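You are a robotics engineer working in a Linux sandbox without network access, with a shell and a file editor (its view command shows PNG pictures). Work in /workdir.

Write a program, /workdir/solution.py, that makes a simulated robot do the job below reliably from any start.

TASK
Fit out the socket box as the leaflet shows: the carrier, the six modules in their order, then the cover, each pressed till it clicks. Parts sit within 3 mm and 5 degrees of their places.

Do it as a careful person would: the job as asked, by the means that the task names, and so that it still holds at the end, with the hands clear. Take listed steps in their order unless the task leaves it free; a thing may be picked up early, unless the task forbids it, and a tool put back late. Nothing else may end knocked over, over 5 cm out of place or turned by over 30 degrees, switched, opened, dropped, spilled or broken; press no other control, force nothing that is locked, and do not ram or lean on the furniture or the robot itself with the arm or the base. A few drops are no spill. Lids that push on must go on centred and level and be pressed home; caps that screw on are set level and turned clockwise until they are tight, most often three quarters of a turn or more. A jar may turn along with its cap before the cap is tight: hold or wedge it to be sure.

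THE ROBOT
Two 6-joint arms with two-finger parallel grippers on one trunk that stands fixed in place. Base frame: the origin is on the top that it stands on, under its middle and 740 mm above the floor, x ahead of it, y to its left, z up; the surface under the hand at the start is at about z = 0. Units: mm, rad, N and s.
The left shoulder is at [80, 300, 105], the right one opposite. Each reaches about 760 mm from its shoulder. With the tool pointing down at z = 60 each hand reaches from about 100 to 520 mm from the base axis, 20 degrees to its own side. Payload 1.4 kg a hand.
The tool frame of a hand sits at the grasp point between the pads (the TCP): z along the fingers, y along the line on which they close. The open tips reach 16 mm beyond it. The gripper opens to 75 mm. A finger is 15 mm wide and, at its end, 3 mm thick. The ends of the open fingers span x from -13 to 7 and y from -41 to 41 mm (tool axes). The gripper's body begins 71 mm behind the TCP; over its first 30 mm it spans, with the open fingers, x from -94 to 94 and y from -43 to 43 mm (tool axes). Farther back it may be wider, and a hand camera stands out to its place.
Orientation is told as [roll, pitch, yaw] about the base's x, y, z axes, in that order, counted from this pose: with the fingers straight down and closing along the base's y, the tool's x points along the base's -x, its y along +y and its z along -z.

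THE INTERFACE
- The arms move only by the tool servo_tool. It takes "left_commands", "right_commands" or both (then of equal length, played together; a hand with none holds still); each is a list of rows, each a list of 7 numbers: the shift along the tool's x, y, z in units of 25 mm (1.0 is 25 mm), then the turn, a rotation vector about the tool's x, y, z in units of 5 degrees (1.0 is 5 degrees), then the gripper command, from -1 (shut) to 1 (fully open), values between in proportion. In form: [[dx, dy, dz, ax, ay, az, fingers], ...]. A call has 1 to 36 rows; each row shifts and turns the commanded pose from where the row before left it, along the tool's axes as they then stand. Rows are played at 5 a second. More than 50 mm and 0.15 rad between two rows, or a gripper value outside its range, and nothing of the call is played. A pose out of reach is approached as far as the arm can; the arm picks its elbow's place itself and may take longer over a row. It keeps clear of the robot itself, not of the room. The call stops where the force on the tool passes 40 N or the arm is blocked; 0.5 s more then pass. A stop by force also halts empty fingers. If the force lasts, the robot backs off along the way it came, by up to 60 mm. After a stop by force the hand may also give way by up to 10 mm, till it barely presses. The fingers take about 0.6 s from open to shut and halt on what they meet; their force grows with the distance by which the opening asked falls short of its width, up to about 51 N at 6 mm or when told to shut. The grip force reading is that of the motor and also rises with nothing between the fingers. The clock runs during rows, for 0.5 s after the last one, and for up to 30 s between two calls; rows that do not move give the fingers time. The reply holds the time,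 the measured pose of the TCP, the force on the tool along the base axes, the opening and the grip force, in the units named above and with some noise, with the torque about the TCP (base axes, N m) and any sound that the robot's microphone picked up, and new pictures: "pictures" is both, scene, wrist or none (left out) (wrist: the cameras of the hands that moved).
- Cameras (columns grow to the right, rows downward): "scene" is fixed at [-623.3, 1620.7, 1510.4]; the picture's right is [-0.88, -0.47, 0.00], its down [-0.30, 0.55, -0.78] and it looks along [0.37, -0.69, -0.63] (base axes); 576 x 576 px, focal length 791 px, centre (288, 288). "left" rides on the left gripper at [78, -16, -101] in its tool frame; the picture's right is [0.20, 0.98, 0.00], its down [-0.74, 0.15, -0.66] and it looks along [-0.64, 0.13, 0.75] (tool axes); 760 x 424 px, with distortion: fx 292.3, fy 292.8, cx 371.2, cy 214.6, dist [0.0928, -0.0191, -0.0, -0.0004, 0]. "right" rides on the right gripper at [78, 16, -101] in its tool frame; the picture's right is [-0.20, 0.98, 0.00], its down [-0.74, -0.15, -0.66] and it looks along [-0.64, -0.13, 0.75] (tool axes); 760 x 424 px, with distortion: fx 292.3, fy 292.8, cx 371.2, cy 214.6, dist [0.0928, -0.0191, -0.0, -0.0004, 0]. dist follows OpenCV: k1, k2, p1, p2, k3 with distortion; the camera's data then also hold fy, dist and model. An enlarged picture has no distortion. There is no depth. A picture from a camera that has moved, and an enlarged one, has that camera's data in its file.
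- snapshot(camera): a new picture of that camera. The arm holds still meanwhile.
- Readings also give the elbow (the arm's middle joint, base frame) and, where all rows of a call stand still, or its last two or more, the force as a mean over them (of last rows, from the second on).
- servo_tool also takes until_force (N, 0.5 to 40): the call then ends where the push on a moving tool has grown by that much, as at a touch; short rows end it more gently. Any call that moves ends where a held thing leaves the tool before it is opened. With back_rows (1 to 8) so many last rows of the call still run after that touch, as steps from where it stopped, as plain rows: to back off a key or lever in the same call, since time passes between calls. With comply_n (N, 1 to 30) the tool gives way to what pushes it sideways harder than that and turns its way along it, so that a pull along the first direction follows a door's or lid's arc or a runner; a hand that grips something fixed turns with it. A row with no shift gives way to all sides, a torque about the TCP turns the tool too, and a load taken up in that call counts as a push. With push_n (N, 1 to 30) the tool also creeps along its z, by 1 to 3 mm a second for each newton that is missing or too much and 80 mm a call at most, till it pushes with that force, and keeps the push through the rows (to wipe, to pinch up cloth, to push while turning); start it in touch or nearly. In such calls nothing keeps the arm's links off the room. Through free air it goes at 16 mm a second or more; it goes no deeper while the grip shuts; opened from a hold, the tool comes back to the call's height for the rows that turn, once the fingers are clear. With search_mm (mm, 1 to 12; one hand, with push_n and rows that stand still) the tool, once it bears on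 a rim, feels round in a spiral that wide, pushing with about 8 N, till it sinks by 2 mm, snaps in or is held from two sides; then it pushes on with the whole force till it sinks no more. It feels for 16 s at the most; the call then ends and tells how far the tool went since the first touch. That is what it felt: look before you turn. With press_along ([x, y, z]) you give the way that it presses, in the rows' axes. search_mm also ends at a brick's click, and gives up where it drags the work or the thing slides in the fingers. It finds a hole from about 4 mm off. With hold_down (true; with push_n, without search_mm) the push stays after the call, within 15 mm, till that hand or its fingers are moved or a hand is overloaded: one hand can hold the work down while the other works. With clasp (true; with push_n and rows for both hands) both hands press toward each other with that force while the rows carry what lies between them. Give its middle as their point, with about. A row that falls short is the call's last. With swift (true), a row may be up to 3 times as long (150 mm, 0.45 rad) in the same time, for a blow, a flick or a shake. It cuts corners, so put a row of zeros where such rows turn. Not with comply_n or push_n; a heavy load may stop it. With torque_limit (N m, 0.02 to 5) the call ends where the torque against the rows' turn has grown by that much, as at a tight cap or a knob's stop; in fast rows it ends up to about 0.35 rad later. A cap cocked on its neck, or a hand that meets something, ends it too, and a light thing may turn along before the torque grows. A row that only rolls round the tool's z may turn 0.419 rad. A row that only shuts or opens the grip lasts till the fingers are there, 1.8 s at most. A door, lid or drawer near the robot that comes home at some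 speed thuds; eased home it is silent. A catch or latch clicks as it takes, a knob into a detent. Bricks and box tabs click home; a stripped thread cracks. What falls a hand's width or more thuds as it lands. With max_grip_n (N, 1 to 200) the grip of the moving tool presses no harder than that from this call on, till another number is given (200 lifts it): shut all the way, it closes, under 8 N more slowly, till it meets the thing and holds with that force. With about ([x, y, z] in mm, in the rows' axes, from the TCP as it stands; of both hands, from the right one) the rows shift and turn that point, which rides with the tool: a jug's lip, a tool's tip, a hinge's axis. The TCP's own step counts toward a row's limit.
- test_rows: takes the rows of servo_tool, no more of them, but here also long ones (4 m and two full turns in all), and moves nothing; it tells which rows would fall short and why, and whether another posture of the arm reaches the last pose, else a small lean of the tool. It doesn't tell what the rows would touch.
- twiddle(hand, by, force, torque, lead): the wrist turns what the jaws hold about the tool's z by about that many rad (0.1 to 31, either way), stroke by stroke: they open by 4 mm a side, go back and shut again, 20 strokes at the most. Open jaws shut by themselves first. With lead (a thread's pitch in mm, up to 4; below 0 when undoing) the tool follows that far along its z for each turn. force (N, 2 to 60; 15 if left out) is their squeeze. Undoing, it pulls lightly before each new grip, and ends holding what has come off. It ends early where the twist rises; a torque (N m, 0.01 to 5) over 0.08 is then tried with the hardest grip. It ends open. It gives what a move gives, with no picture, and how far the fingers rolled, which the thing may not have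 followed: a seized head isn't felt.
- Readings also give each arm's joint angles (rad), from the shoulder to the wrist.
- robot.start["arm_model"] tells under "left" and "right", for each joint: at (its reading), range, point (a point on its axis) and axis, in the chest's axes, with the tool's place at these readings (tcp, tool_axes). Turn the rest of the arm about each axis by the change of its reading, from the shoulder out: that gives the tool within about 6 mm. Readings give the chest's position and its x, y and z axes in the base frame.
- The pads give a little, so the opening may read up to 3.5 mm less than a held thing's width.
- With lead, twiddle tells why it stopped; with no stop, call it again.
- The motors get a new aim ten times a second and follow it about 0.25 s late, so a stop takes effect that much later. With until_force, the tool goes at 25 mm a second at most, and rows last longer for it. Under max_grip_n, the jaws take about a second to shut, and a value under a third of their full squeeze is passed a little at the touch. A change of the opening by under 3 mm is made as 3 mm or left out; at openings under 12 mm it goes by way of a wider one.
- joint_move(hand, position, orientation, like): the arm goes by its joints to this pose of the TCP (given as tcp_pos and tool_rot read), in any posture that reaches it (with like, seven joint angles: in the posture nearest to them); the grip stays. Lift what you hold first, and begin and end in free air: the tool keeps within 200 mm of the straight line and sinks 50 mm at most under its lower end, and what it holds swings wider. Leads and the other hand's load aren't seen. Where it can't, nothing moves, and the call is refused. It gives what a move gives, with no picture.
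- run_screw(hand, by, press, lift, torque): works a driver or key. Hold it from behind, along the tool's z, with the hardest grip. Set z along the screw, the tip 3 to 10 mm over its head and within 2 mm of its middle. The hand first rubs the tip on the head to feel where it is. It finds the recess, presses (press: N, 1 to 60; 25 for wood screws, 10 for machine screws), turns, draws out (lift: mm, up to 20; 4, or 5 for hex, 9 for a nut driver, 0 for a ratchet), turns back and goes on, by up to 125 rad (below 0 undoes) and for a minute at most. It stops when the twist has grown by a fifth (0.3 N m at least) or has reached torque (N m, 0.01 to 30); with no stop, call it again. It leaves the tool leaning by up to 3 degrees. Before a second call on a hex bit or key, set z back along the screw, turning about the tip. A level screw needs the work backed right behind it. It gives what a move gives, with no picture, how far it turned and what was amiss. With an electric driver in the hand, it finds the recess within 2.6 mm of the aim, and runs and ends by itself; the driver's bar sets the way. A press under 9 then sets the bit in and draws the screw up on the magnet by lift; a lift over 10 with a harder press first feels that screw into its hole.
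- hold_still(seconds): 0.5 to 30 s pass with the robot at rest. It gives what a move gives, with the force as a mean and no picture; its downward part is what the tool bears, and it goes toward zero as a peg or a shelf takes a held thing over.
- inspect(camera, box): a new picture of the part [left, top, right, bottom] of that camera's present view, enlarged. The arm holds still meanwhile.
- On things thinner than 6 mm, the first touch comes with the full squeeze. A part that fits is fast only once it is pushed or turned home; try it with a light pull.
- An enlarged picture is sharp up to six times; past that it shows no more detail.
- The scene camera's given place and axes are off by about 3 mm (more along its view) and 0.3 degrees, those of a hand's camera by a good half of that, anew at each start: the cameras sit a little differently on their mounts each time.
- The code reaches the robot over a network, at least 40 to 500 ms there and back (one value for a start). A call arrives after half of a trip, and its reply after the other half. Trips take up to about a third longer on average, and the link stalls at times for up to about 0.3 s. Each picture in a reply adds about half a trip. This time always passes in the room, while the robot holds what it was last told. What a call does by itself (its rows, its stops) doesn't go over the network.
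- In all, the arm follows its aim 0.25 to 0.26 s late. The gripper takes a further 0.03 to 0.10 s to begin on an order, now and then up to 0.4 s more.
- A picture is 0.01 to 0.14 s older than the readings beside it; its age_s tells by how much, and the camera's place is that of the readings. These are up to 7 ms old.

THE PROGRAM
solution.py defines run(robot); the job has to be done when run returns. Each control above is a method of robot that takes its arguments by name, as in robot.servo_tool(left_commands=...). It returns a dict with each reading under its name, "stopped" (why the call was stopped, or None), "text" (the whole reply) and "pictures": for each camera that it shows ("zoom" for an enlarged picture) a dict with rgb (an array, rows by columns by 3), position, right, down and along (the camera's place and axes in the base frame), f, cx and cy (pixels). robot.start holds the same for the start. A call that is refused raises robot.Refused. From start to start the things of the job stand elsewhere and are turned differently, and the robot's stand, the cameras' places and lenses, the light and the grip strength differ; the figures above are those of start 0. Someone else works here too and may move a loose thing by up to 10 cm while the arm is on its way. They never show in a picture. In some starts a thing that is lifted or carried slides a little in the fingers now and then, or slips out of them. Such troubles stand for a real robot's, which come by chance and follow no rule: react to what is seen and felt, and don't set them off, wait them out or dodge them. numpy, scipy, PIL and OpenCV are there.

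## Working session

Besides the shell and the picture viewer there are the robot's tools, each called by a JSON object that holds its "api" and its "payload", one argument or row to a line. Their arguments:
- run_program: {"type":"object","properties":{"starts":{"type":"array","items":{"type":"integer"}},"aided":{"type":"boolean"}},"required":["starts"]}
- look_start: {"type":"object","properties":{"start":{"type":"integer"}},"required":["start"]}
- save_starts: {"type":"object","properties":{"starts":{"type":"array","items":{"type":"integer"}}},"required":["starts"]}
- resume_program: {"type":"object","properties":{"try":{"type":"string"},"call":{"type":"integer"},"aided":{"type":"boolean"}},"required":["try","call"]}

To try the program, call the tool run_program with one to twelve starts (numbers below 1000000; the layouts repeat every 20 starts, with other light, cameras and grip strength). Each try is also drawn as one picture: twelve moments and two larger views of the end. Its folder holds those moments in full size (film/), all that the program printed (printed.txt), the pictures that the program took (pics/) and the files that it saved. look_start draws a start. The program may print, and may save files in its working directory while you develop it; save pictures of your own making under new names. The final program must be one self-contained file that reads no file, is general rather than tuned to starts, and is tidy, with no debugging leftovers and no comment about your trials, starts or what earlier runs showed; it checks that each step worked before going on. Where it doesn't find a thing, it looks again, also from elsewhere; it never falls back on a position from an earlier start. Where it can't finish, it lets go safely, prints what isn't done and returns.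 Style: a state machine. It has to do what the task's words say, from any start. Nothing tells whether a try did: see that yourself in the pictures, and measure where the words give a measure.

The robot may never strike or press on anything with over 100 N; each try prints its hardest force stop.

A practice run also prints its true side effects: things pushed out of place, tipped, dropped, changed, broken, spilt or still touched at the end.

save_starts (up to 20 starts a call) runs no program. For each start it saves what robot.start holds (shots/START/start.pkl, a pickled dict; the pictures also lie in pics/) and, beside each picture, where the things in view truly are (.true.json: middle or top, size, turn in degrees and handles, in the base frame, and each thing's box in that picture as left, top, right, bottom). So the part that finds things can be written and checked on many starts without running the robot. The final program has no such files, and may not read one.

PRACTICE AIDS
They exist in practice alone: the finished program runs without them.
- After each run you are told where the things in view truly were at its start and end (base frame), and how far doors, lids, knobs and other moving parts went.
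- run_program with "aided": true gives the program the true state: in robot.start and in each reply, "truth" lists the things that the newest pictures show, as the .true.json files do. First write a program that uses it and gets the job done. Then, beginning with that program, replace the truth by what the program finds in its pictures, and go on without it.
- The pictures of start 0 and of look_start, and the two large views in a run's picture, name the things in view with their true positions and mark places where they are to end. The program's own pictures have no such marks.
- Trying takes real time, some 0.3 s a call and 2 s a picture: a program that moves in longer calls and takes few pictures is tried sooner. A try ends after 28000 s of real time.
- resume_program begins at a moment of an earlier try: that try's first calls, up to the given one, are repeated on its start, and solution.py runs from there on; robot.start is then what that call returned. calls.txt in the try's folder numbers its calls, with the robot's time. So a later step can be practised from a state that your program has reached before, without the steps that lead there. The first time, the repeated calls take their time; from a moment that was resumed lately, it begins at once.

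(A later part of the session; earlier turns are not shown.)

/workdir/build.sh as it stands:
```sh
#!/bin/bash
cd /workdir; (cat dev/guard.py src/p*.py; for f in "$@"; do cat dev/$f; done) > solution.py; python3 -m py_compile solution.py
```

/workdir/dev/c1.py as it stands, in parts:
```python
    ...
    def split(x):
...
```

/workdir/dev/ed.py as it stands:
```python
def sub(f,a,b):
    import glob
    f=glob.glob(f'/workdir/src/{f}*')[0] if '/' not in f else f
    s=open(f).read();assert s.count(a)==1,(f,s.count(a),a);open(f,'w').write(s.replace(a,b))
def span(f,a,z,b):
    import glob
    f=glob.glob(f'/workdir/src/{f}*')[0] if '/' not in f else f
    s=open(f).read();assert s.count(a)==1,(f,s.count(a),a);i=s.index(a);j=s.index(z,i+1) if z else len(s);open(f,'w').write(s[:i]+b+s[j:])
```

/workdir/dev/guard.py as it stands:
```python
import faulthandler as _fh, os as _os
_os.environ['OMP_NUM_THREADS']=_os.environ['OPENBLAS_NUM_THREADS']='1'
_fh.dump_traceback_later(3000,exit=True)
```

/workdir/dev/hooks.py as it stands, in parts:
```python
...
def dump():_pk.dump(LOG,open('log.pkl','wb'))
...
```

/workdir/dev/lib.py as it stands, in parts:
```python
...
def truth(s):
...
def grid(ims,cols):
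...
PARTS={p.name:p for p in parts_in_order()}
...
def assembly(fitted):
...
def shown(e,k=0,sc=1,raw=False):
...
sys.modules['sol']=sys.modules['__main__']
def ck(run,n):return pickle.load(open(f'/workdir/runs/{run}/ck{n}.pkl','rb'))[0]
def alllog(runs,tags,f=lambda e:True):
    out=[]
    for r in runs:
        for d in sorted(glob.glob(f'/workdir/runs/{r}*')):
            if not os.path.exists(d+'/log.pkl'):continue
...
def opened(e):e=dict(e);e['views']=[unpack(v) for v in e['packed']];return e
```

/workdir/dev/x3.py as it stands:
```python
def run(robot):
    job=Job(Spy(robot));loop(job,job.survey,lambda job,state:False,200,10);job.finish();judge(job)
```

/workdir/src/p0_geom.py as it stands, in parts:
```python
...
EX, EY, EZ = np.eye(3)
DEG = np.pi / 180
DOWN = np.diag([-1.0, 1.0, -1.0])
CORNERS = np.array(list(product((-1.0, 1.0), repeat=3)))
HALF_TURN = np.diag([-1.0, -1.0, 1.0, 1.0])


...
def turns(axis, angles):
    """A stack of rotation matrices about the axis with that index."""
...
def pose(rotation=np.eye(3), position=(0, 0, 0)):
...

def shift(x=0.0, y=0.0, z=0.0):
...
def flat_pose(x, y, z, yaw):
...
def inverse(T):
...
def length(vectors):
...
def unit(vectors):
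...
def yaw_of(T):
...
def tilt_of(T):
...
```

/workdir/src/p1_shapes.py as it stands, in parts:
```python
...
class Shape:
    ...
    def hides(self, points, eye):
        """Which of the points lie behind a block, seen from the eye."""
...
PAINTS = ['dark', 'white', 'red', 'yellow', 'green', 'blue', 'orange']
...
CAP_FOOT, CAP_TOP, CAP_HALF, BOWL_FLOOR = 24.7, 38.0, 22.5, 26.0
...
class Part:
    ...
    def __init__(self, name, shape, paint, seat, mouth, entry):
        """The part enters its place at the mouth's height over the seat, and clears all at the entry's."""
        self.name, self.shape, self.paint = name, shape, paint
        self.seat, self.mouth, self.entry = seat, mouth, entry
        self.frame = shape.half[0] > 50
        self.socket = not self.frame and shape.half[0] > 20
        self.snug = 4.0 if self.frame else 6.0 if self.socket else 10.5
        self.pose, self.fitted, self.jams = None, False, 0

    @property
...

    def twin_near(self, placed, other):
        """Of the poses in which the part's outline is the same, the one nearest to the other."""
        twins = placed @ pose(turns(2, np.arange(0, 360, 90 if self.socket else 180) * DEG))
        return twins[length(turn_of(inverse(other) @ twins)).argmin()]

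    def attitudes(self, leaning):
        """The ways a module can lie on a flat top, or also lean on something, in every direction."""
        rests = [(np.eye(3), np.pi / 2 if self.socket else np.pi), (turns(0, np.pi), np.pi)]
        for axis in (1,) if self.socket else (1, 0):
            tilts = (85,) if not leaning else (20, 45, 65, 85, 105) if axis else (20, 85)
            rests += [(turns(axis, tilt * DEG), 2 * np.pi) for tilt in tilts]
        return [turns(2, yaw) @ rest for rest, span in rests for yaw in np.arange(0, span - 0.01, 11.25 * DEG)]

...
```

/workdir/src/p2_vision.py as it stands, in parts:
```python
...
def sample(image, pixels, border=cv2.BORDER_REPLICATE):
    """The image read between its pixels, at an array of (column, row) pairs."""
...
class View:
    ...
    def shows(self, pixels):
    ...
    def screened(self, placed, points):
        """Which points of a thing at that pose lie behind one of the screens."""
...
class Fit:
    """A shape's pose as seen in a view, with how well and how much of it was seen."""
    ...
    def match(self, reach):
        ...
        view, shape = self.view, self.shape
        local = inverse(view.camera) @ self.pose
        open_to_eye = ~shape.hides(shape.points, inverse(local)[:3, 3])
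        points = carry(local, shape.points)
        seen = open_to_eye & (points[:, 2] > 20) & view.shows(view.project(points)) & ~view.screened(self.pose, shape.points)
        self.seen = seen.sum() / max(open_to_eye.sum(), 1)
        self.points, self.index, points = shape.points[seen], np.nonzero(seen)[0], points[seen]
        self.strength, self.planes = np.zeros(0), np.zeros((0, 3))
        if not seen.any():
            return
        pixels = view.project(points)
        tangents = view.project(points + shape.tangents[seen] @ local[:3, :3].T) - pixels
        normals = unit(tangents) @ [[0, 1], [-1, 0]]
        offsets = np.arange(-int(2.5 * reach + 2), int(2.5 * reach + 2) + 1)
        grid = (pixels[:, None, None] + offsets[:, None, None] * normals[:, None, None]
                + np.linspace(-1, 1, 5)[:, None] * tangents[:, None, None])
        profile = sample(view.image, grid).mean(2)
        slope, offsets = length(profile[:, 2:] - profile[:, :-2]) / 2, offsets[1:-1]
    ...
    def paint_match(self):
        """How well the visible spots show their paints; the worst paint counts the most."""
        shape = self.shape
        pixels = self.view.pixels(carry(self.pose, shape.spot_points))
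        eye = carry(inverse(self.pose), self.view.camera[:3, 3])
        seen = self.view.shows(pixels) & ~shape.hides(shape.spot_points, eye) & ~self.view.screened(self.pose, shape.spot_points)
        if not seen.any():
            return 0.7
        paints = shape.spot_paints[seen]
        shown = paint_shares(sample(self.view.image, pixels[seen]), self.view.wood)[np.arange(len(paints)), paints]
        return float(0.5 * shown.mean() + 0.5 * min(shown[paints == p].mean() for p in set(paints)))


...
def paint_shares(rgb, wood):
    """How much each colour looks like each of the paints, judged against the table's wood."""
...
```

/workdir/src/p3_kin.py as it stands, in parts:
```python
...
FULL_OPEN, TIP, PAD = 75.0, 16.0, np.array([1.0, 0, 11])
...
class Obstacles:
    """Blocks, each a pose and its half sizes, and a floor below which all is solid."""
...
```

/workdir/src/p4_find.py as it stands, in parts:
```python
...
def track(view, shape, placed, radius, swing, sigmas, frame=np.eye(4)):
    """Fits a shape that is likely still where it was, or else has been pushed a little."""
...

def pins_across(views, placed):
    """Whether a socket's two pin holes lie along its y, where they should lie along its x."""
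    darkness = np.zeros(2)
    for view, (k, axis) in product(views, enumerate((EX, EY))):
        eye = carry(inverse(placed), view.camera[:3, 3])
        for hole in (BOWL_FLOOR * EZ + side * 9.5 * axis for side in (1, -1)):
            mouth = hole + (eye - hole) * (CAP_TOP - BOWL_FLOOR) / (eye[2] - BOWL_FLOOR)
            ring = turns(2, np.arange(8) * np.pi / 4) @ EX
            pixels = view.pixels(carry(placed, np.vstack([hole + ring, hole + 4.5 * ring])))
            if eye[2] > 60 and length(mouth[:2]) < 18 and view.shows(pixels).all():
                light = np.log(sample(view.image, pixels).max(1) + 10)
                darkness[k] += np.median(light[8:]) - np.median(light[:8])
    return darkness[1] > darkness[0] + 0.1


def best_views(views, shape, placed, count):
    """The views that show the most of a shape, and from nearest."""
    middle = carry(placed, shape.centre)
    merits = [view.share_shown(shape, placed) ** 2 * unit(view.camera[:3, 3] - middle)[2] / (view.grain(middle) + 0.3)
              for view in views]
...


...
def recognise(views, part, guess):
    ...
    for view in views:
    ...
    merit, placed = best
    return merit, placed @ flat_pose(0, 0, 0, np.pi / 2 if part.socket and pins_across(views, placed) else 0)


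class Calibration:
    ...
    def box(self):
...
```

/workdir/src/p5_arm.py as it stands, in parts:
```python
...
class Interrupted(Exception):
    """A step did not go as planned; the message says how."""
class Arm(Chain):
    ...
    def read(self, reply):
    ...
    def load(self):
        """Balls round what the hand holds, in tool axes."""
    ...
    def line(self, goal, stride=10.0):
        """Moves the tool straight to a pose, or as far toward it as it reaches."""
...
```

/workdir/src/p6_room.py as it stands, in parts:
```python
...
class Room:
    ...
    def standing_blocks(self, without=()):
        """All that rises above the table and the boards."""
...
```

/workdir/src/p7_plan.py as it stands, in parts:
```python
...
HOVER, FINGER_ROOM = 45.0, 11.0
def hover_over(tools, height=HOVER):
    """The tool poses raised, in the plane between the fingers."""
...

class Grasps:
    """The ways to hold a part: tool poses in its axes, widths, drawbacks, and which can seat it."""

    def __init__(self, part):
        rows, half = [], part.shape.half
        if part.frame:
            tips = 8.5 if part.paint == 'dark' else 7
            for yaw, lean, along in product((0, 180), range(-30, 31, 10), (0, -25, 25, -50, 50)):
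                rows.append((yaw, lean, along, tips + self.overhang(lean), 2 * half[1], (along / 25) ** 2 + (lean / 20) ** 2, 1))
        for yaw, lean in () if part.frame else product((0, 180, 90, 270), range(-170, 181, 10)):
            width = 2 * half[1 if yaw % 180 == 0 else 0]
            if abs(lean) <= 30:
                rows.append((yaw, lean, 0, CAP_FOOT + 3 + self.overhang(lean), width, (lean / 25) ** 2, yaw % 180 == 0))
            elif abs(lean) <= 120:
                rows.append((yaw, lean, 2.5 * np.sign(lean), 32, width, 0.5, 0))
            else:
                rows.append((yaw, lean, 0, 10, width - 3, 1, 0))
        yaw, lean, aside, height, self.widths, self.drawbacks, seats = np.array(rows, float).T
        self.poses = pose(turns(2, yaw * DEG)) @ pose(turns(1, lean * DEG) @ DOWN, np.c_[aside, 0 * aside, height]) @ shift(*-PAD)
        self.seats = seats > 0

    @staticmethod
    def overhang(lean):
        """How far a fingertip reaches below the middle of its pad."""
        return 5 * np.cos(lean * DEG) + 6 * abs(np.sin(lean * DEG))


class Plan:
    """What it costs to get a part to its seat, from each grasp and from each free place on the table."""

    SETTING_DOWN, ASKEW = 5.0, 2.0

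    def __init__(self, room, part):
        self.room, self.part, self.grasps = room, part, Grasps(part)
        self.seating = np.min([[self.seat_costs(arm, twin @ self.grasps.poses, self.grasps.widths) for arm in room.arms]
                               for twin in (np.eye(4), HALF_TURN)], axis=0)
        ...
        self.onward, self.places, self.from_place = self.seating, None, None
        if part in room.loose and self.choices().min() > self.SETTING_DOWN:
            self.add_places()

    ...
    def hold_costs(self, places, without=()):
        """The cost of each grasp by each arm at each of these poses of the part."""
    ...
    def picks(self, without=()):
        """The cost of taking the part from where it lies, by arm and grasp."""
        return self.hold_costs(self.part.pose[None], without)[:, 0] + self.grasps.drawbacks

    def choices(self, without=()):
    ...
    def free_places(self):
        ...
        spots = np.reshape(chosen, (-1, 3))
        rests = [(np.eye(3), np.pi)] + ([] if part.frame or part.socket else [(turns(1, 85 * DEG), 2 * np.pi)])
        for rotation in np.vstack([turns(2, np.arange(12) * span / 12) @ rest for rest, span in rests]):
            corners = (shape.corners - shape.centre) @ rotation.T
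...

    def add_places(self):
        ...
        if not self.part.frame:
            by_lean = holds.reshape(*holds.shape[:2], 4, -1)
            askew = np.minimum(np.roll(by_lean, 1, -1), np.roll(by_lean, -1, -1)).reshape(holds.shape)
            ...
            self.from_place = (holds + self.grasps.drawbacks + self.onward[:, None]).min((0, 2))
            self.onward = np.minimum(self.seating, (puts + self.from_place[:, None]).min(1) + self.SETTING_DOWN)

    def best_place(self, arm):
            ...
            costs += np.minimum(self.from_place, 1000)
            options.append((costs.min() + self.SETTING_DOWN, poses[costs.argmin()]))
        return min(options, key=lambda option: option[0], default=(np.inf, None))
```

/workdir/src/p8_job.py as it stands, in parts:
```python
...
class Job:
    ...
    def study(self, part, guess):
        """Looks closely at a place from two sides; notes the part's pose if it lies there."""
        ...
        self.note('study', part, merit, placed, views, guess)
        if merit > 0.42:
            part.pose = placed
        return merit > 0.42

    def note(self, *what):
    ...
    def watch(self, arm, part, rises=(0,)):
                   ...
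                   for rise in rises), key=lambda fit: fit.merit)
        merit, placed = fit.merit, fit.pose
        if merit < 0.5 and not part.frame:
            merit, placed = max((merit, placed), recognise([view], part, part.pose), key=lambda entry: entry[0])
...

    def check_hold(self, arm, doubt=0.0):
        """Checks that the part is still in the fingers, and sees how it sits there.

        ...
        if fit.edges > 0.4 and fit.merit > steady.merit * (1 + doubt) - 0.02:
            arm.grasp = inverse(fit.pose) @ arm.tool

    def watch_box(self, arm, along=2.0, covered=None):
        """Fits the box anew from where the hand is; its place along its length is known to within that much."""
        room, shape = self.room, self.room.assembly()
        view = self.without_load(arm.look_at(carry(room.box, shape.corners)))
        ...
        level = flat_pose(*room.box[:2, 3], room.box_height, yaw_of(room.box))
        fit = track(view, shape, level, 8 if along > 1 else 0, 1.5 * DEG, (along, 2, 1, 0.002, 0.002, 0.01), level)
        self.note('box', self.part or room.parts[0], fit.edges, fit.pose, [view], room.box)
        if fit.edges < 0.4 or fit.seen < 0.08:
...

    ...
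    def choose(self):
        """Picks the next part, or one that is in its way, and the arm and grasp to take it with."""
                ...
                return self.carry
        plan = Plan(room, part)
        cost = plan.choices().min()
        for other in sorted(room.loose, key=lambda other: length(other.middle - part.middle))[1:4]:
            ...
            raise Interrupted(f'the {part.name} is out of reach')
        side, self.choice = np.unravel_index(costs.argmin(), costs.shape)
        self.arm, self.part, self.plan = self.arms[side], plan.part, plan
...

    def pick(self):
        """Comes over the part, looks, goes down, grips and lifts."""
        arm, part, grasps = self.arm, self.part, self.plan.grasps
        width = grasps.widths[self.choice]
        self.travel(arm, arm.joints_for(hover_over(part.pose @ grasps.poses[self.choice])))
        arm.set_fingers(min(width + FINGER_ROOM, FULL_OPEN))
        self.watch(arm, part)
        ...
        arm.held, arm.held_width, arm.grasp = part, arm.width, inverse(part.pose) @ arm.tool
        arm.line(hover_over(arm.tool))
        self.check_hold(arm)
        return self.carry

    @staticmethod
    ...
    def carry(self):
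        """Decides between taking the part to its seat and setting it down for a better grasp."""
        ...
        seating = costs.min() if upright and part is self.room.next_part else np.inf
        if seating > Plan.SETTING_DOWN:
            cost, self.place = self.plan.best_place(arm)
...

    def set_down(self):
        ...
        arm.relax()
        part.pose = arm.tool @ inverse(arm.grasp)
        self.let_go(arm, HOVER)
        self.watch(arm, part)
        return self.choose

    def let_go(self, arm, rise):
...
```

```bash
cd /workdir && cat > dev/t3.py <<'E'
exec(open('/workdir/dev/lib.py').read())
def ev(view,placed):
    darkness=np.zeros(2);n=[0,0]
    for k, axis in enumerate((EX, EY)):
        eye = carry(inverse(placed), view.camera[:3, 3])
        for hole in (BOWL_FLOOR * EZ + side * 9.5 * axis for side in (1, -1)):
            mouth = hole + (eye - hole) * (CAP_TOP - BOWL_FLOOR) / (eye[2] - BOWL_FLOOR)
            ring = turns(2, np.arange(8) * np.pi / 4) @ EX
            pixels = view.pixels(carry(placed, np.vstack([hole + ring, hole + 4.5 * ring])))
            if eye[2] > 60 and length(mouth[:2]) < 18 and view.shows(pixels).all():
                light = np.log(sample(view.image, pixels).max(1) + 10)
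                darkness[k] += np.median(light[8:]) - np.median(light[:8]);n[k]+=1
    return darkness,n
L=alllog(['018','019','020','021'],['watch','study','hold'],lambda e:'socket' in e['part'] and e['P'] is not None and e['m']>.42)
R={}
for e in L:
    e=opened(e);t=e['truth'].get(e['part'].split()[0]);P=e['P']
    if e['tag']!='hold' and (not t or t['tilt']>40):continue
    wrong=e['tag']!='hold' and abs((yaw_of(P)/DEG-t['yaw']+90)%180-90)>45
    d=sum(ev(v,P)[0] for v in e['views']);x=(d[0]-d[1])*(-1 if wrong else 1)
    R.setdefault((e['tag'],e['part']),[]).append(x)
    if x<0.05 and e['tag']!='hold' or wrong or x<-.05:print(e['run'],e['n'],e['tag'],e['part'],wrong,d,ev(e['views'][0],P)[1],f"{e['m']:.2f}")
for k,v in R.items():print(k,len(v),np.percentile(v,[0,5,25,50,75,100]))
E
python3 dev/t3.py | tail -40
```

```text
019_start4 677 hold red socket False [0.12 0.27] [1, 1] 0.77
019_start5 667 hold red socket False [-0.04  0.01] [1, 2] 0.75
021_start12 212 watch white socket False [0. 0.] [0, 0] 0.53
021_start16 242 watch white socket False [ 0. -0.] [0, 1] 0.67
021_start16 245 watch white socket False [0. 0.] [0, 0] 0.63
021_start16 259 watch white socket False [ 0.   -0.03] [0, 1] 0.65
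021_start16 715 hold red socket False [0.1  0.35] [1, 2] 0.76
021_start17 1011 hold red socket False [-0.11  1.98] [2, 2] 0.80
021_start17 1013 hold red socket False [-0.04  1.04] [2, 2] 0.65
021_start17 1019 watch red socket True [-0.03  1.09] [2, 2] 0.51
021_start17 1022 watch red socket True [-0.06  1.19] [1, 2] 0.71
021_start17 1025 watch red socket True [0.01 1.43] [1, 2] 0.72
021_start17 1030 hold red socket False [0.09 0.98] [1, 1] 0.75
021_start17 1033 hold red socket False [0.07 0.52] [1, 1] 0.70
021_start17 1036 hold red socket False [0.07 0.45] [1, 1] 0.78
021_start17 1042 hold red socket False [0.09 0.48] [1, 1] 0.74
021_start17 1049 hold red socket False [0.09 0.48] [1, 1] 0.51
021_start18 168 watch white socket False [ 0.   -0.02] [0, 1] 0.64
021_start18 171 watch white socket False [0. 0.] [0, 0] 0.61
('study', 'red socket') 23 [2.04 2.88 3.38 3.72 3.95 4.62]
('study', 'white socket') 23 [3.88 3.96 4.44 4.71 5.08 5.59]
('watch', 'white socket') 88 [0.   0.02 1.47 2.6  2.85 3.27]
('hold', 'white socket') 124 [0.   0.07 0.86 1.19 2.57 3.35]
('watch', 'red socket') 83 [0.24 0.62 1.53 1.9  2.3  2.81]
('hold', 'red socket') 112 [-2.09 -0.39  0.44  1.49  2.13  2.84]
```

```bash
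cd /workdir && cat > /tmp/e.py <<'E'
exec(open('/workdir/dev/ed.py').read())
span('p7','class Grasps:','    @staticmethod','''class Grasps:
    """The ways to hold a part: tool poses in its axes, widths, drawbacks, and which can seat it."""

    LEANS = range(-170, 181, 10)

    def __init__(self, part):
        rows, half = [], part.shape.half
        if part.frame:
            tips = 8.5 if part.paint == 'dark' else 7
            for yaw, lean, along in product((0, 180), range(-30, 31, 10), (0, -25, 25, -50, 50)):
                rows.append((yaw, 0, lean, along, tips + self.overhang(lean), 2 * half[1], (along / 25) ** 2 + (lean / 20) ** 2, 1))
        else:
            for yaw, lean in product((0, 180, 90, 270), self.LEANS):
                width = 2 * half[1 if yaw % 180 == 0 else 0]
                if abs(lean) <= 30:
                    rows.append((yaw, 0, lean, 0, CAP_FOOT + 3 + self.overhang(lean), width, (lean / 25) ** 2, yaw % 180 == 0))
                elif abs(lean) <= 120:
                    rows.append((yaw, 0, lean, 2.5 * np.sign(lean), 32, width, 0.5, 0))
                else:
                    rows.append((yaw, 0, lean, 0, 10, width - 3, 1, 0))
            out = 8 if part.socket else 2.5
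            for roll, lean in product((90, -90), self.LEANS):
                rows.append((0, roll, lean, out * np.sin(lean * DEG), half[2] + out * np.cos(lean * DEG), 2 * half[2], 2.5, 0))
        yaw, roll, lean, aside, height, self.widths, self.drawbacks, seats = np.array(rows, float).T
        sides = shift(z=half[2]) @ pose(turns(2, yaw * DEG) @ turns(0, roll * DEG)) @ shift(z=-half[2])
        self.poses = sides @ pose(turns(1, lean * DEG) @ DOWN, np.c_[aside, 0 * aside, height]) @ shift(*-PAD)
        self.seats = seats > 0

''')
sub('p7','''    SETTING_DOWN, ASKEW = 5.0, 2.0

    def __init__(self, room, part):
        self.room, self.part, self.grasps = room, part, Grasps(part)
''','''    ASKEW = 2.0

    def __init__(self, room, part):
        self.room, self.part, self.grasps = room, part, Grasps(part)
        self.setting_down = 5.0 + 3 * max(part.moves - 2, 0)
        self.failed = np.reshape(part.failed_grasps, (-1, 4, 4))
''')
sub('p7','self.choices().min() > self.SETTING_DOWN','self.choices().min() > self.setting_down')
sub('p7','.min(1) + self.SETTING_DOWN)','.min(1) + self.setting_down)')
sub('p7','costs.min() + self.SETTING_DOWN','costs.min() + self.setting_down')
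sub('p7','''        """The cost of taking the part from where it lies, by arm and grasp."""
        return self.hold_costs(self.part.pose[None], without)[:, 0] + self.grasps.drawbacks
''','''        """The cost of taking the part from where it lies, by arm and grasp; one like those that failed is dear."""
        tools = self.part.pose @ self.grasps.poses
        likeness = np.exp(15 * (np.einsum('nij,kij->nk', tools[:, :3, :3], self.failed[:, :3, :3]) - 3)).sum(1)
        hidden = np.array([self.share_hidden(hover_over(tools, 18) @ arm.mount, without) for arm in self.room.arms])
        return self.hold_costs(self.part.pose[None], without)[:, 0] + self.grasps.drawbacks + 1.5 * likeness ** 2 + 12 * hidden ** 2

    def share_hidden(self, cameras, without):
        """How much of a module other things hide from each of these cameras."""
        if self.part.frame:
            return np.zeros(len(cameras))
        shape = self.part.shape
        corners = carry(self.part.pose, shape.centre + 0.7 * CORNERS * shape.half)
        sights = corners[:, None] + unit(cameras[:, None, :3, 3] - corners)[:, :, None] * np.arange(8, 90, 8)[:, None]
        gaps = Obstacles(self.room.standing_blocks((self.part, *without)), -1000).gaps(sights.reshape(len(cameras), -1, 3))
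        return (gaps.reshape(sights.shape[:3]) < 0).any(2).mean(1)
''')
sub('p7','''        rests = [(np.eye(3), np.pi)] + ([] if part.frame or part.socket else [(turns(1, 85 * DEG), 2 * np.pi)])
''','''        lying = (abs(part.pose[2, 1]) > 0.6, abs(part.pose[2, 0]) > 0.6 or not part.socket)
        rests = [(np.eye(3), np.pi)] + [(turns(axis, 85 * DEG), 2 * np.pi) for axis in (0, 1) if lying[axis] and not part.frame]
''')
sub('p7','holds.reshape(*holds.shape[:2], 4, -1)','holds.reshape(*holds.shape[:2], -1, len(Grasps.LEANS))')
sub('p1','''        self.pose, self.fitted, self.jams = None, False, 0
''','''        self.pose, self.in_doubt, self.fitted = None, False, False
        self.failed_grasps, self.moves, self.jams = [], 0, 0
''')
span('p4','def pins_across','def best_views','''def pins_across(views, part, placed):
    """Whether the part is a socket whose two pin holes lie along its y, where they should lie along its x."""
    darkness = np.zeros(2)
    for view, (k, axis) in product(views if part.socket else (), enumerate((EX, EY))):
        eye = carry(inverse(placed), view.camera[:3, 3])
        for hole in (BOWL_FLOOR * EZ + side * 9.5 * axis for side in (1, -1)):
            mouth = hole + (eye - hole) * (CAP_TOP - BOWL_FLOOR) / (eye[2] - BOWL_FLOOR)
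            ring = turns(2, np.arange(8) * np.pi / 4) @ EX
            pixels = view.pixels(carry(placed, np.vstack([hole + ring, hole + 4.5 * ring])))
            if eye[2] > 60 and length(mouth[:2]) < 18 and view.shows(pixels).all():
                light = np.log(sample(view.image, pixels).max(1) + 10)
                darkness[k] += np.median(light[8:]) - np.median(light[:8])
    return darkness[1] > darkness[0] + 0.4


''')
sub('p4','''placed @ flat_pose(0, 0, 0, np.pi / 2 if part.socket and pins_across(views, placed) else 0)''','''placed @ QUARTER_TURN if pins_across(views, part, placed) else placed''')
sub('p0','''HALF_TURN = np.diag([-1.0, -1.0, 1.0, 1.0])
''','''QUARTER_TURN = np.array([[0.0, -1, 0, 0], [1, 0, 0, 0], [0, 0, 1, 0], [0, 0, 0, 1]])
HALF_TURN = QUARTER_TURN @ QUARTER_TURN
''')
sub('p8','''        if merit > 0.42:
            part.pose = placed
''','''        if merit > 0.42:
            part.pose, part.in_doubt = placed, False
''')
span('p8',"        merit, placed = fit.merit, fit.pose\n",'    def check_hold','''        self.note('watch', part, fit.merit, fit.pose, [view], part.pose)
        if fit.merit < 0.42 or fit.seen < 0.15:
            part.in_doubt = True
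            raise Interrupted(f'the {part.name} is not as it was')
        part.pose = fit.pose @ QUARTER_TURN if pins_across([view], part, fit.pose) else fit.pose

''')
sub('p8','''            arm.grasp = inverse(fit.pose) @ arm.tool
''','''            arm.grasp = inverse(fit.pose) @ arm.tool
            if pins_across([view], part, fit.pose):
                arm.grasp = QUARTER_TURN @ arm.grasp
                raise Interrupted(f'the {part.name} is held crosswise')
''')
sub('p8','''        fit = track(view, shape, level, 8 if along > 1 else 0, 1.5 * DEG, (along, 2, 1, 0.002, 0.002, 0.01), level)
''','''        sigmas, last = (along, 2, 1, 0.002, 0.002, 0.01), shift(z=room.box[2, 3] - room.box_height) @ level
        fit = track(view, shape, level, 8 if along > 1 else 0, 1.5 * DEG, sigmas, level)
        for aside in (0, 2.5, -2.5) if fit.edges < 0.62 else ():
            other = track(view, shape, last @ shift(y=aside), 0, 0, sigmas, level)
            fit = other if other.edges > fit.edges + 0.04 else fit
''')
span('p8',"        plan = Plan(room, part)\n        cost","        side, self.choice",'''        if any(other.in_doubt for other in room.loose):
            return self.recheck
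        plan = self.way_to(part)
        costs = plan.choices()
        if costs.min() == np.inf:
            part.in_doubt = True
            raise Interrupted(f'the {part.name} is out of reach')
''')
sub('p8','''    def pick(self):
''','''    def way_to(self, part):
        """The plan for a part, or for a neighbour that had better be moved out of its way first."""
        plan = Plan(self.room, part)
        cost = plan.choices().min()
        near = sorted(self.room.loose, key=lambda other: length(other.middle - part.middle))[1:4]
        for group in [[other] for other in near] + [near]:
            if cost > 20 + plan.choices(group).min():
                clearing = min((Plan(self.room, other) for other in group), key=lambda other: other.choices().min())
                if clearing.choices().min() < min(cost, 60):
                    return clearing
        return plan

    def recheck(self):
        """Takes a closer look at the parts that did not show as expected."""
        for part in self.room.loose:
            if part.in_doubt and not self.study(part, part.pose):
                part.pose = None
        return self.choose

    def pick(self):
''')
sub('p8','''        width = grasps.widths[self.choice]
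        self.travel''','''        width = grasps.widths[self.choice]
        part.failed_grasps.append(part.pose @ grasps.poses[self.choice])
        self.travel''')
sub('p8','''        arm.line(hover_over(arm.tool))
        self.check_hold(arm)
''','''        arm.line(hover_over(arm.tool))
        self.check_hold(arm)
        part.failed_grasps.clear()
''')
sub('p8','if seating > Plan.SETTING_DOWN:','if seating > self.plan.setting_down:')
sub('p8','''        part.pose = arm.tool @ inverse(arm.grasp)
        self.let_go(arm, HOVER)
''','''        part.pose, part.moves = arm.tool @ inverse(arm.grasp), part.moves + 1
        self.let_go(arm, HOVER)
''')
span('p1','    def twin_near','    def attitudes','')
sub('/workdir/dev/lib.py',"def ck(run,n):return pickle.load(open(f'/workdir/runs/{run}/ck{n}.pkl','rb'))[0]","""def ck(run,n):
    job=pickle.load(open(f'/workdir/runs/{run}/ck{n}.pkl','rb'))[0]
    for p in job.room.parts:
        for k,v in dict(in_doubt=False,failed_grasps=[],moves=0).items():p.__dict__.setdefault(k,v)
    return job""")
E
python3 /tmp/e.py && grep -n twin_near src/*.py; cat > dev/t4.py <<'E'
exec(open('/workdir/dev/lib.py').read())
for run,n in(('021_start18',228),('021_start12',562),('021_start12',265)):
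    job=ck(run,n);t=time.time();job.choose();g=job.plan.grasps.poses[job.choice];c=job.plan.choices()
    print(run,job.part.name,job.arm.side,job.choice,c.min(),'tilt',np.arccos(-(job.part.pose@g)[2,2])/DEG,'lean',np.arccos(-g[2,2])/DEG,f'{time.time()-t:.1f}s',np.sort(c.ravel())[:8])
L=alllog(['018','019','020','021'],['watch'],lambda e:e['m']<0.56)
for e in L:
    e=opened(e);part=PARTS[e['part']];v=e['views'][0]
    if e['run']=='021_start12' and e['n']>620:continue
    v.screens=[(assembly(e['fitted']),e['box'])]
    f=track(v,part.shape,e['guess'],12,(3 if part.frame else 10)*DEG,(8,8,3,.05,.05,.15));t=e['truth'][e['part'].split()[0]]
    print(e['run'],e['n'],e['part'],f"{e['m']:.2f} track {f.merit:.2f} e {f.edges:.2f} p {f.paint:.2f} seen {f.seen:.2f}",carry(f.pose,part.shape.centre)-t['centre'],f"{tilt_of(f.pose)/DEG:.0f}/{t['tilt']}")
E
python3 dev/t4.py
```

```text
021_start18 black rocker right 155 19.087642571629807 tilt 19.669005410336155 lean 90.0 1.1s [19.09 25.11   inf   inf   inf   inf   inf   inf]
021_start12 blue dimmer left 59 10.022895079551938 tilt 25.411145587026173 lean 59.99999999999999 1.8s [10.02 10.92 12.86 13.01 13.09 13.1  13.24 15.91]
021_start12 black rocker left 61 12.737961098076354 tilt 5.561581023329515 lean 80.0 1.7s [12.74 12.77 12.81 12.89 13.07 13.12 13.18 13.24]
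018_start0 227 black rocker 0.51 track 0.56 e 0.79 p 0.57 seen 1.00 [-0.05 -2.68 -1.14] 1/0
018_start0 344 green pilot light 0.54 track 0.56 e 0.76 p 0.62 seen 1.00 [-0.86 -3.08 -0.57] 1/0
018_start0 476 cover 0.18 track 0.19 e 0.30 p 0.48 seen 0.75 [56.42 -4.52  2.53] 5/0
019_start1 250 black rocker 0.53 track 0.56 e 0.81 p 0.56 seen 1.00 [-2.08 -2.43  0.41] 1/0
019_start1 253 black rocker 0.52 track 0.55 e 0.80 p 0.56 seen 1.00 [-0.95 -2.8   0.07] 1/0
019_start1 272 black rocker 0.54 track 0.59 e 0.81 p 0.61 seen 1.00 [-1.06 -2.2   0.69] 1/0
019_start1 354 yellow charger 0.51 track 0.55 e 0.77 p 0.59 seen 1.00 [-2.02 -3.02  2.53] 2/0
019_start1 357 yellow charger 0.51 track 0.52 e 0.77 p 0.54 seen 1.00 [-1.47 -1.15  1.12] 1/0
019_start1 477 blue dimmer 0.50 track 0.50 e 0.73 p 0.55 seen 0.58 [-0.81 -2.11  1.47] 85/85
019_start1 497 blue dimmer 0.54 track 0.59 e 0.80 p 0.62 seen 1.00 [-0.28 -1.92  0.35] 1/0
019_start3 127 carrier 0.56 track 0.57 e 0.65 p 0.83 seen 0.86 [1.68 0.58 0.98] 1/0
019_start3 297 yellow charger 0.51 track 0.66 e 0.76 p 0.80 seen 1.00 [1.03 0.14 1.91] 1/0
019_start4 172 white socket 0.52 track 0.51 e 0.71 p 0.60 seen 1.00 [-0.2  -0.98 -0.22] 0/0
019_start4 354 black rocker 0.53 track 0.57 e 0.60 p 0.94 seen 0.85 [ 6.88  6.41 -9.3 ] 5/7
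019_start4 358 black rocker 0.55 track 0.58 e 0.60 p 0.96 seen 0.85 [  8.35   5.8  -10.37] 5/7
019_start5 292 yellow charger 0.54 track 0.45 e 0.79 p 0.38 seen 1.00 [ 1.31 -0.2  -0.56] 62/61
019_start5 318 yellow charger 0.48 track 0.42 e 0.76 p 0.36 seen 1.00 [-0.27 -4.37  1.6 ] 1/0
019_start6 250 white socket 0.56 track 0.56 e 0.77 p 0.61 seen 1.00 [ 0.14 -1.48  0.44] 0/0
019_start7 349 yellow charger 0.40 track 0.36 e 0.79 p 0.23 seen 1.00 [ 1.12 -0.3   2.02] 86/85
019_start7 399 yellow charger 0.45 track 0.37 e 0.79 p 0.24 seen 1.00 [1.7  0.12 2.14] 86/85
019_start7 407 yellow charger 0.45 track 0.43 e 0.79 p 0.35 seen 1.00 [1.61 0.24 2.15] 86/85
019_start7 431 yellow charger 0.55 track 0.60 e 0.73 p 0.75 seen 1.00 [ 1.77  0.87 -0.15] 1/0
019_start7 541 blue dimmer 0.55 track 0.53 e 0.61 p 0.82 seen 1.00 [-0.94 -0.9   0.67] 6/0
020_start10 296 black rocker 0.49 track 0.19 e 0.32 p 0.41 seen 0.98 [21.49 16.4  16.26] 11/85
020_start4 309 white socket 0.53 track 0.54 e 0.71 p 0.66 seen 1.00 [ 0.06 -1.61  0.53] 0/0
020_start8 404 yellow charger 0.50 track 0.51 e 0.79 p 0.49 seen 1.00 [ 0.18 -1.44  1.22] 0/0
020_start9 196 white socket 0.53 track 0.53 e 0.69 p 0.67 seen 1.00 [-0.17  0.58 -2.58] 1/0
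020_start9 709 blue dimmer 0.56 track 0.56 e 0.77 p 0.61 seen 0.38 [ 0.99 -1.04 -1.31] 83/82
021_start11 393 black rocker 0.55 track 0.55 e 0.83 p 0.53 seen 0.84 [ 1.39 -0.06 -0.71] 83/82
021_start11 413 black rocker 0.17 track 0.01 e 0.05 p 0.00 seen 1.00 [-89.58 -32.9   -2.35] 2/0
021_start11 493 yellow charger 0.42 track 0.43 e 0.76 p 0.37 seen 1.00 [0.52 1.03 4.33] 86/85
021_start11 659 blue dimmer 0.50 track 0.49 e 0.73 p 0.52 seen 1.00 [0.75 0.71 0.19] 0/0
021_start11 662 blue dimmer 0.55 track 0.55 e 0.74 p 0.62 seen 1.00 [0.36 0.36 0.  ] 0/0
021_start12 212 white socket 0.53 track 0.53 e 0.70 p 0.65 seen 1.00 [ 1.06 -1.44 -1.48] 21/22
021_start12 380 yellow charger 0.53 track 0.52 e 0.77 p 0.53 seen 1.00 [0.36 0.28 2.77] 69/68
021_start12 565 blue dimmer 0.51 track 0.49 e 0.67 p 0.62 seen 0.57 [-2.76 -2.17  1.81] 86/85
021_start12 568 blue dimmer 0.18 track 0.19 e 0.64 p 0.00 seen 0.45 [ -1.01 -32.14   3.75] 83/85
021_start12 614 blue dimmer 0.47 track 0.29 e 0.64 p 0.21 seen 0.56 [-2.77 -3.2   1.76] 86/85
021_start12 617 blue dimmer 0.36 track 0.34 e 0.53 p 0.50 seen 0.62 [-3.01 -1.39 -5.82] 175/85
021_start13 708 yellow charger 0.52 track 0.52 e 0.76 p 0.55 seen 1.00 [-2.4  -1.28 -0.05] 1/0
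021_start15 507 green pilot light 0.55 track 0.55 e 0.81 p 0.54 seen 1.00 [-2.98  0.06  1.39] 86/85
021_start17 412 black rocker 0.51 track 0.51 e 0.76 p 0.53 seen 1.00 [-2.76 -1.36  1.44] 87/85
021_start17 985 red socket 0.54 track 0.49 e 0.80 p 0.44 seen 0.92 [-3.26  2.08  0.71] 79/85
021_start17 1000 red socket 0.47 track 0.41 e 0.73 p 0.38 seen 0.96 [-3.44  1.12  1.96] 84/85
021_start17 1019 red socket 0.51 track 0.52 e 0.78 p 0.52 seen 1.00 [-0.17  3.37  2.77] 1/0
021_start19 450 yellow charger 0.45 track 0.43 e 0.77 p 0.38 seen 1.00 [ 1.57 -0.69  0.47] 86/85
021_start19 469 yellow charger 0.46 track 0.45 e 0.70 p 0.50 seen 1.00 [-1.08  1.71  3.23] 2/0
021_start19 491 yellow charger 0.54 track 0.53 e 0.73 p 0.60 seen 1.00 [-1.11 -2.29  1.73] 1/0
021_start19 494 yellow charger 0.52 track 0.52 e 0.72 p 0.60 seen 1.00 [-0.74 -1.77  1.7 ] 2/0
021_start19 556 green pilot light 0.53 track 0.54 e 0.76 p 0.58 seen 1.00 [ 1.06 -1.26  0.91] 86/85
```

```bash
cd /workdir && cat > dev/t5.py <<'E'
exec(open('/workdir/dev/lib.py').read())
L=alllog(['018','019','020','021'],['watch','study'],lambda e:e['m']>0.35 and e['P'] is not None)
rows=[]
for e in L:
    e=opened(e);part=PARTS[e['part']];t=e['truth'].get(e['part'].split()[0])
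    if not t or length(carry(e['P'],part.shape.centre)-t['centre'])>6 or abs(tilt_of(e['P'])/DEG-t['tilt'])>6:continue
    for k,v in enumerate(e['views']):
        f=Fit(v,part.shape,e['P'],(2,2,2,.02,.02,.02),(2,1,.6));sh=part.shape
        pixels=v.pixels(carry(f.pose,sh.spot_points));eye=carry(inverse(f.pose),v.camera[:3,3]);seen=v.shows(pixels)&~sh.hides(sh.spot_points,eye)
        if not seen.any() or f.edges<.6:continue
        rows.append(dict(run=e['run'],n=e['n'],part=e['part'],tag=e['tag'],paint=f.paint,edges=f.edges,rgb=sample(v.image,pixels[seen]),paints=sh.spot_paints[seen],wood=v.wood,im=cv2.resize(shown(e,k,raw=True),(380,212))))
pickle.dump(rows,open('/tmp/rows.pkl','wb'))
for n in PARTS:print(n,[np.percentile([r['paint'] for r in rows if r['part']==n and r['tag']==t],[0,5,25,50]) for t in('watch','study')])
rows.sort(key=lambda r:r['paint'])
for r in rows[:12]:
    sh=paint_shares(r['rgb'],r['wood'])[np.arange(len(r['paints'])),r['paints']]
    print(r['run'],r['n'],r['part'],f"{r['paint']:.2f}",r['wood'].round(),[(PAINTS[p],round(float(sh[r['paints']==p].mean()),2),np.median(r['rgb'][r['paints']==p],0).round().tolist()) for p in set(r['paints'])])
cv2.imwrite('pics/a.png',grid([r['im'] for r in rows[:12]],4))
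E
python3 dev/t5.py
```

```text
carrier [array([0.83, 0.88, 0.99, 1.  ]), array([0.88, 0.96, 0.99, 1.  ])]
white socket [array([0.6 , 0.65, 0.69, 0.71]), array([0.35, 0.58, 0.68, 0.71])]
black rocker [array([0.44, 0.6 , 0.86, 0.9 ]), array([0.61, 0.7 , 0.82, 0.87])]
yellow charger [array([0.37, 0.58, 0.74, 0.94]), array([0.6 , 0.73, 0.79, 0.85])]
green pilot light [array([0.54, 0.67, 0.98, 1.  ]), array([0.6 , 0.75, 0.87, 0.93])]
blue dimmer [array([0.38, 0.57, 0.83, 0.98]), array([0.57, 0.73, 0.84, 0.93])]
red socket [array([0.54, 0.71, 0.97, 1.  ]), array([0.37, 0.51, 0.77, 0.88])]
cover [array([0.57, 0.62, 0.68, 0.71]), array([0.8 , 0.83, 0.89, 0.99])]
021_start19 120 white socket 0.35 [208. 182. 146.] [('dark', 0.09, [211.0, 190.0, 163.0]), ('white', 0.73, [222.0, 208.0, 187.0])]
021_start11 493 yellow charger 0.37 [146. 120.  94.] [('dark', 0.5, [148.0, 127.0, 108.0]), ('yellow', 0.34, [166.0, 131.0, 95.0])]
019_start6 169 red socket 0.37 [183. 161. 133.] [('dark', 0.0, [140.0, 102.0, 76.0]), ('red', 0.93, [200.0, 112.0, 86.0])]
021_start12 765 blue dimmer 0.38 [92. 77. 60.] [('dark', 1.0, [41.0, 37.0, 34.0]), ('blue', 0.17, [79.0, 34.0, 36.0])]
021_start19 450 yellow charger 0.38 [98. 82. 65.] [('dark', 0.12, [149.0, 126.0, 93.0]), ('yellow', 0.96, [172.0, 135.0, 79.0])]
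021_start12 617 blue dimmer 0.44 [97. 81. 62.] [('dark', 0.83, [42.0, 38.0, 34.0]), ('blue', 0.34, [68.0, 42.0, 42.0])]
019_start1 247 black rocker 0.44 [124. 105.  83.] [('dark', 0.44, [69.0, 62.0, 52.0])]
021_start17 113 red socket 0.45 [189. 168. 139.] [('dark', 0.22, [123.0, 103.0, 87.0]), ('red', 1.0, [200.0, 88.0, 74.0])]
021_start18 109 red socket 0.46 [179. 149. 118.] [('dark', 0.16, [103.0, 64.0, 50.0]), ('red', 0.91, [125.0, 72.0, 58.0])]
021_start19 469 yellow charger 0.48 [187. 156. 123.] [('yellow', 0.48, [228.0, 199.0, 128.0])]
020_start8 404 yellow charger 0.49 [184. 157. 129.] [('dark', 0.21, [200.0, 158.0, 99.0]), ('yellow', 1.0, [214.0, 168.0, 98.0])]
020_start9 292 black rocker 0.49 [178. 160. 130.] [('dark', 0.49, [107.0, 90.0, 76.0])]
```

View /workdir/pics/a.png

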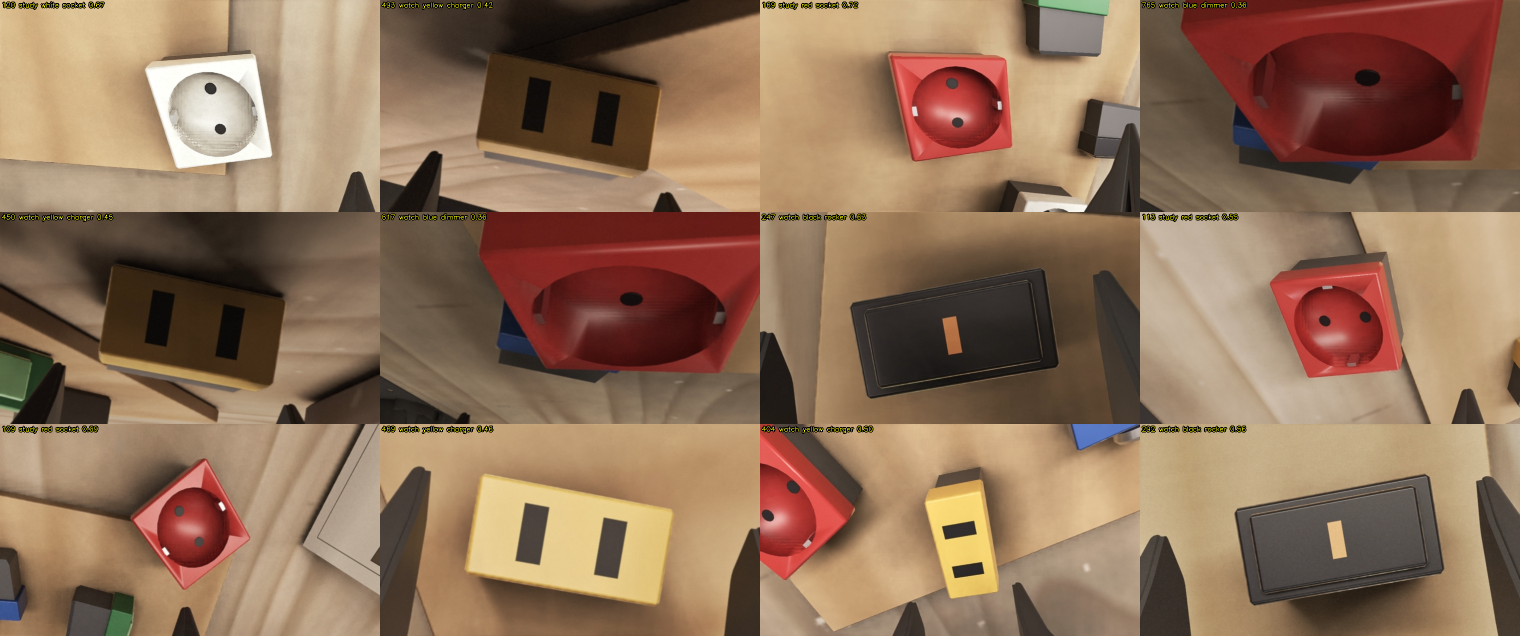

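```bash
cd /workdir && cat > /tmp/e.py <<'E'
exec(open('/workdir/dev/ed.py').read())
span('p2','''        """How well the visible spots show their paints''','''        if not seen.any():
            return 0.7''','''        """How well the spots in plain view show their paints; the worst paint counts the most."""
        shape, camera = self.shape, inverse(self.pose) @ self.view.camera
        pixels = self.view.pixels(carry(self.pose, shape.spot_points))
        seen = self.view.shows(pixels) & ~self.view.screened(self.pose, shape.spot_points)
        for eye in carry(camera, 0.16 * length(camera[:3, 3] - shape.centre) * np.array([EX, -EX, EY, -EY])):
            seen &= ~shape.hides(shape.spot_points, eye)
''')
sub('p8','if fit.merit < 0.42 or fit.seen < 0.15:','if fit.edges * (0.65 + 0.35 * fit.paint) < 0.5 or fit.seen < 0.15:')
E
python3 /tmp/e.py; python3 dev/t5.py | head -14; python3 dev/t4.py | tail -n +4 | awk '$8+0<0.66 || $9+0<0.66 || $10+0<0.66' | awk '{for(i=1;i<=NF;i++) if($i=="e"){e=$(i+1);p=$(i+3)}; if(e*(0.65+0.35*p)<0.58) print}'; ls dev
```

```text
carrier [array([0.83, 0.88, 0.99, 1.  ]), array([0.88, 0.96, 0.99, 1.  ])]
white socket [array([0.58, 0.64, 0.69, 0.71]), array([0.63, 0.64, 0.7 , 0.82])]
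black rocker [array([0.44, 0.76, 0.88, 0.91]), array([0.73, 0.76, 0.86, 0.9 ])]
yellow charger [array([0.34, 0.64, 0.9 , 1.  ]), array([0.72, 0.81, 0.87, 0.95])]
green pilot light [array([0.58, 0.92, 1.  , 1.  ]), array([0.84, 0.87, 0.93, 1.  ])]
blue dimmer [array([0.38, 0.58, 0.98, 1.  ]), array([0.81, 0.83, 0.92, 0.98])]
red socket [array([0.29, 0.78, 1.  , 1.  ]), array([0.76, 0.77, 0.93, 1.  ])]
cover [array([0.57, 0.62, 0.68, 0.71]), array([0.8 , 0.83, 0.89, 0.99])]
021_start17 1019 red socket 0.29 [244. 224. 193.] [('red', 0.54, [191.0, 128.0, 101.0])]
021_start11 493 yellow charger 0.34 [146. 120.  94.] [('dark', 0.5, [148.0, 127.0, 108.0]), ('yellow', 0.34, [166.0, 131.0, 95.0])]
021_start12 765 blue dimmer 0.38 [92. 77. 60.] [('dark', 1.0, [41.0, 37.0, 34.0]), ('blue', 0.17, [79.0, 34.0, 36.0])]
019_start1 247 black rocker 0.44 [124. 105.  83.] [('dark', 0.44, [69.0, 62.0, 52.0])]
021_start15 384 yellow charger 0.46 [126. 101.  77.] [('dark', 0.71, [121.0, 106.0, 96.0]), ('yellow', 0.78, [213.0, 158.0, 88.0])]
019_start5 240 black rocker 0.50 [171. 156. 126.] [('dark', 0.8, [47.0, 43.0, 39.0])]
018_start0 476 cover 0.18 track 0.19 e 0.30 p 0.48 seen 0.75 [56.42 -4.52  2.53] 5/0
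019_start7 541 blue dimmer 0.55 track 0.52 e 0.61 p 0.79 seen 1.00 [-0.94 -0.9   0.67] 6/0
020_start10 296 black rocker 0.49 track 0.19 e 0.32 p 0.44 seen 0.98 [21.49 16.4  16.26] 11/85
021_start11 413 black rocker 0.17 track 0.01 e 0.05 p 0.00 seen 1.00 [-89.58 -32.9   -2.35] 2/0
021_start12 568 blue dimmer 0.18 track 0.19 e 0.64 p 0.00 seen 0.45 [ -1.01 -32.14   3.75] 83/85
021_start12 614 blue dimmer 0.47 track 0.29 e 0.64 p 0.21 seen 0.56 [-2.77 -3.2   1.76] 86/85
021_start12 617 blue dimmer 0.36 track 0.34 e 0.53 p 0.50 seen 0.62 [-3.01 -1.39 -5.82] 175/85
b1.py
b2.py
b3.py
bund.py
c1.py
c2.py
ctx.sh
dump.py
e1.py
e2.py
e3.py
e4.py
e5.py
ed.py
guard.py
h1.py
h2.py
h3.py
hooks.py
kin.py
lib.py
show.py
shw.py
t1.py
t2.py
t3.py
t4.py
t5.py
tru.py
v1.py
v2.py
v3.py
v4.py
vis0.py
x1.py
x2.py
x3.py
xm.py
```

```bash
cd /workdir && cat > dev/t6.py <<'E'
exec(open('/workdir/dev/lib.py').read())
job=ck('021_start18',228);room=job.room;room.boards=[];rng=np.random.default_rng(0)
for name in('black rocker','red socket'):
  for p in room.parts:p.pose=None
  part=[p for p in room.parts if p.name==name][0];part.pose=shift(300,-300,0);plan=Plan(room,part)
  for att,R0 in(('up',np.eye(3)),('side',turns(1,85*DEG)),('end',turns(0,85*DEG)),('down',turns(0,np.pi))):
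    out=[]
    for r in(80,90,100,110,120,135,150,480,520):
        ok=0
        for k in range(30):
            R=turns(2,rng.uniform(0,7))@R0;a=rng.uniform(-.5,.5) if r<200 else rng.uniform(-.8,-.2);c=np.array([60+r*np.cos(a),-300+r*np.sin(a),-((part.shape.corners-part.shape.centre)@R.T)[:,2].min()-(att!='up')*.8])
            part.pose=pose(R,c-R@part.shape.centre);ok+=plan.picks().min()<1e9
        out.append(ok)
    print(name,att,out)
for s in range(20):
    T=truth(s);print(s,sorted(round(min(np.hypot(t['centre'][0]-60,t['centre'][1]-y) for y in(300,-300))) for n,t in T.items() if n in('white','black','yellow','green','blue','red'))[:2],end='; ')
E
python3 dev/t6.py
```

```text
black rocker up [np.int64(22), np.int64(24), np.int64(29), np.int64(30), np.int64(30), np.int64(30), np.int64(30), np.int64(30), np.int64(30)]
black rocker side [np.int64(14), np.int64(24), np.int64(30), np.int64(30), np.int64(30), np.int64(30), np.int64(30), np.int64(30), np.int64(30)]
black rocker end [np.int64(23), np.int64(28), np.int64(28), np.int64(30), np.int64(30), np.int64(30), np.int64(30), np.int64(30), np.int64(30)]
black rocker down [np.int64(18), np.int64(29), np.int64(30), np.int64(30), np.int64(30), np.int64(30), np.int64(30), np.int64(30), np.int64(30)]
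red socket up [np.int64(18), np.int64(21), np.int64(30), np.int64(30), np.int64(30), np.int64(30), np.int64(30), np.int64(30), np.int64(30)]
red socket side [np.int64(18), np.int64(29), np.int64(30), np.int64(30), np.int64(30), np.int64(30), np.int64(30), np.int64(30), np.int64(30)]
red socket end [np.int64(19), np.int64(30), np.int64(30), np.int64(30), np.int64(30), np.int64(30), np.int64(30), np.int64(30), np.int64(30)]
red socket down [np.int64(21), np.int64(24), np.int64(30), np.int64(30), np.int64(30), np.int64(30), np.int64(30), np.int64(30), np.int64(30)]
0 [120, 185]; 1 [196, 213]; 2 [192, 200]; 3 [253, 273]; 4 [179, 195]; 5 [202, 249]; 6 [260, 337]; 7 [205, 228]; 8 [190, 203]; 9 [173, 226]; 10 [157, 174]; 11 [223, 301]; 12 [235, 267]; 13 [206, 219]; 14 [162, 172]; 15 [137, 205]; 16 [192, 281]; 17 [153, 175]; 18 [106, 191]; 19 [172, 188]; 
```

```bash
cd /workdir && ./build.sh hooks.py x3.py
```

```text
(no output)
```

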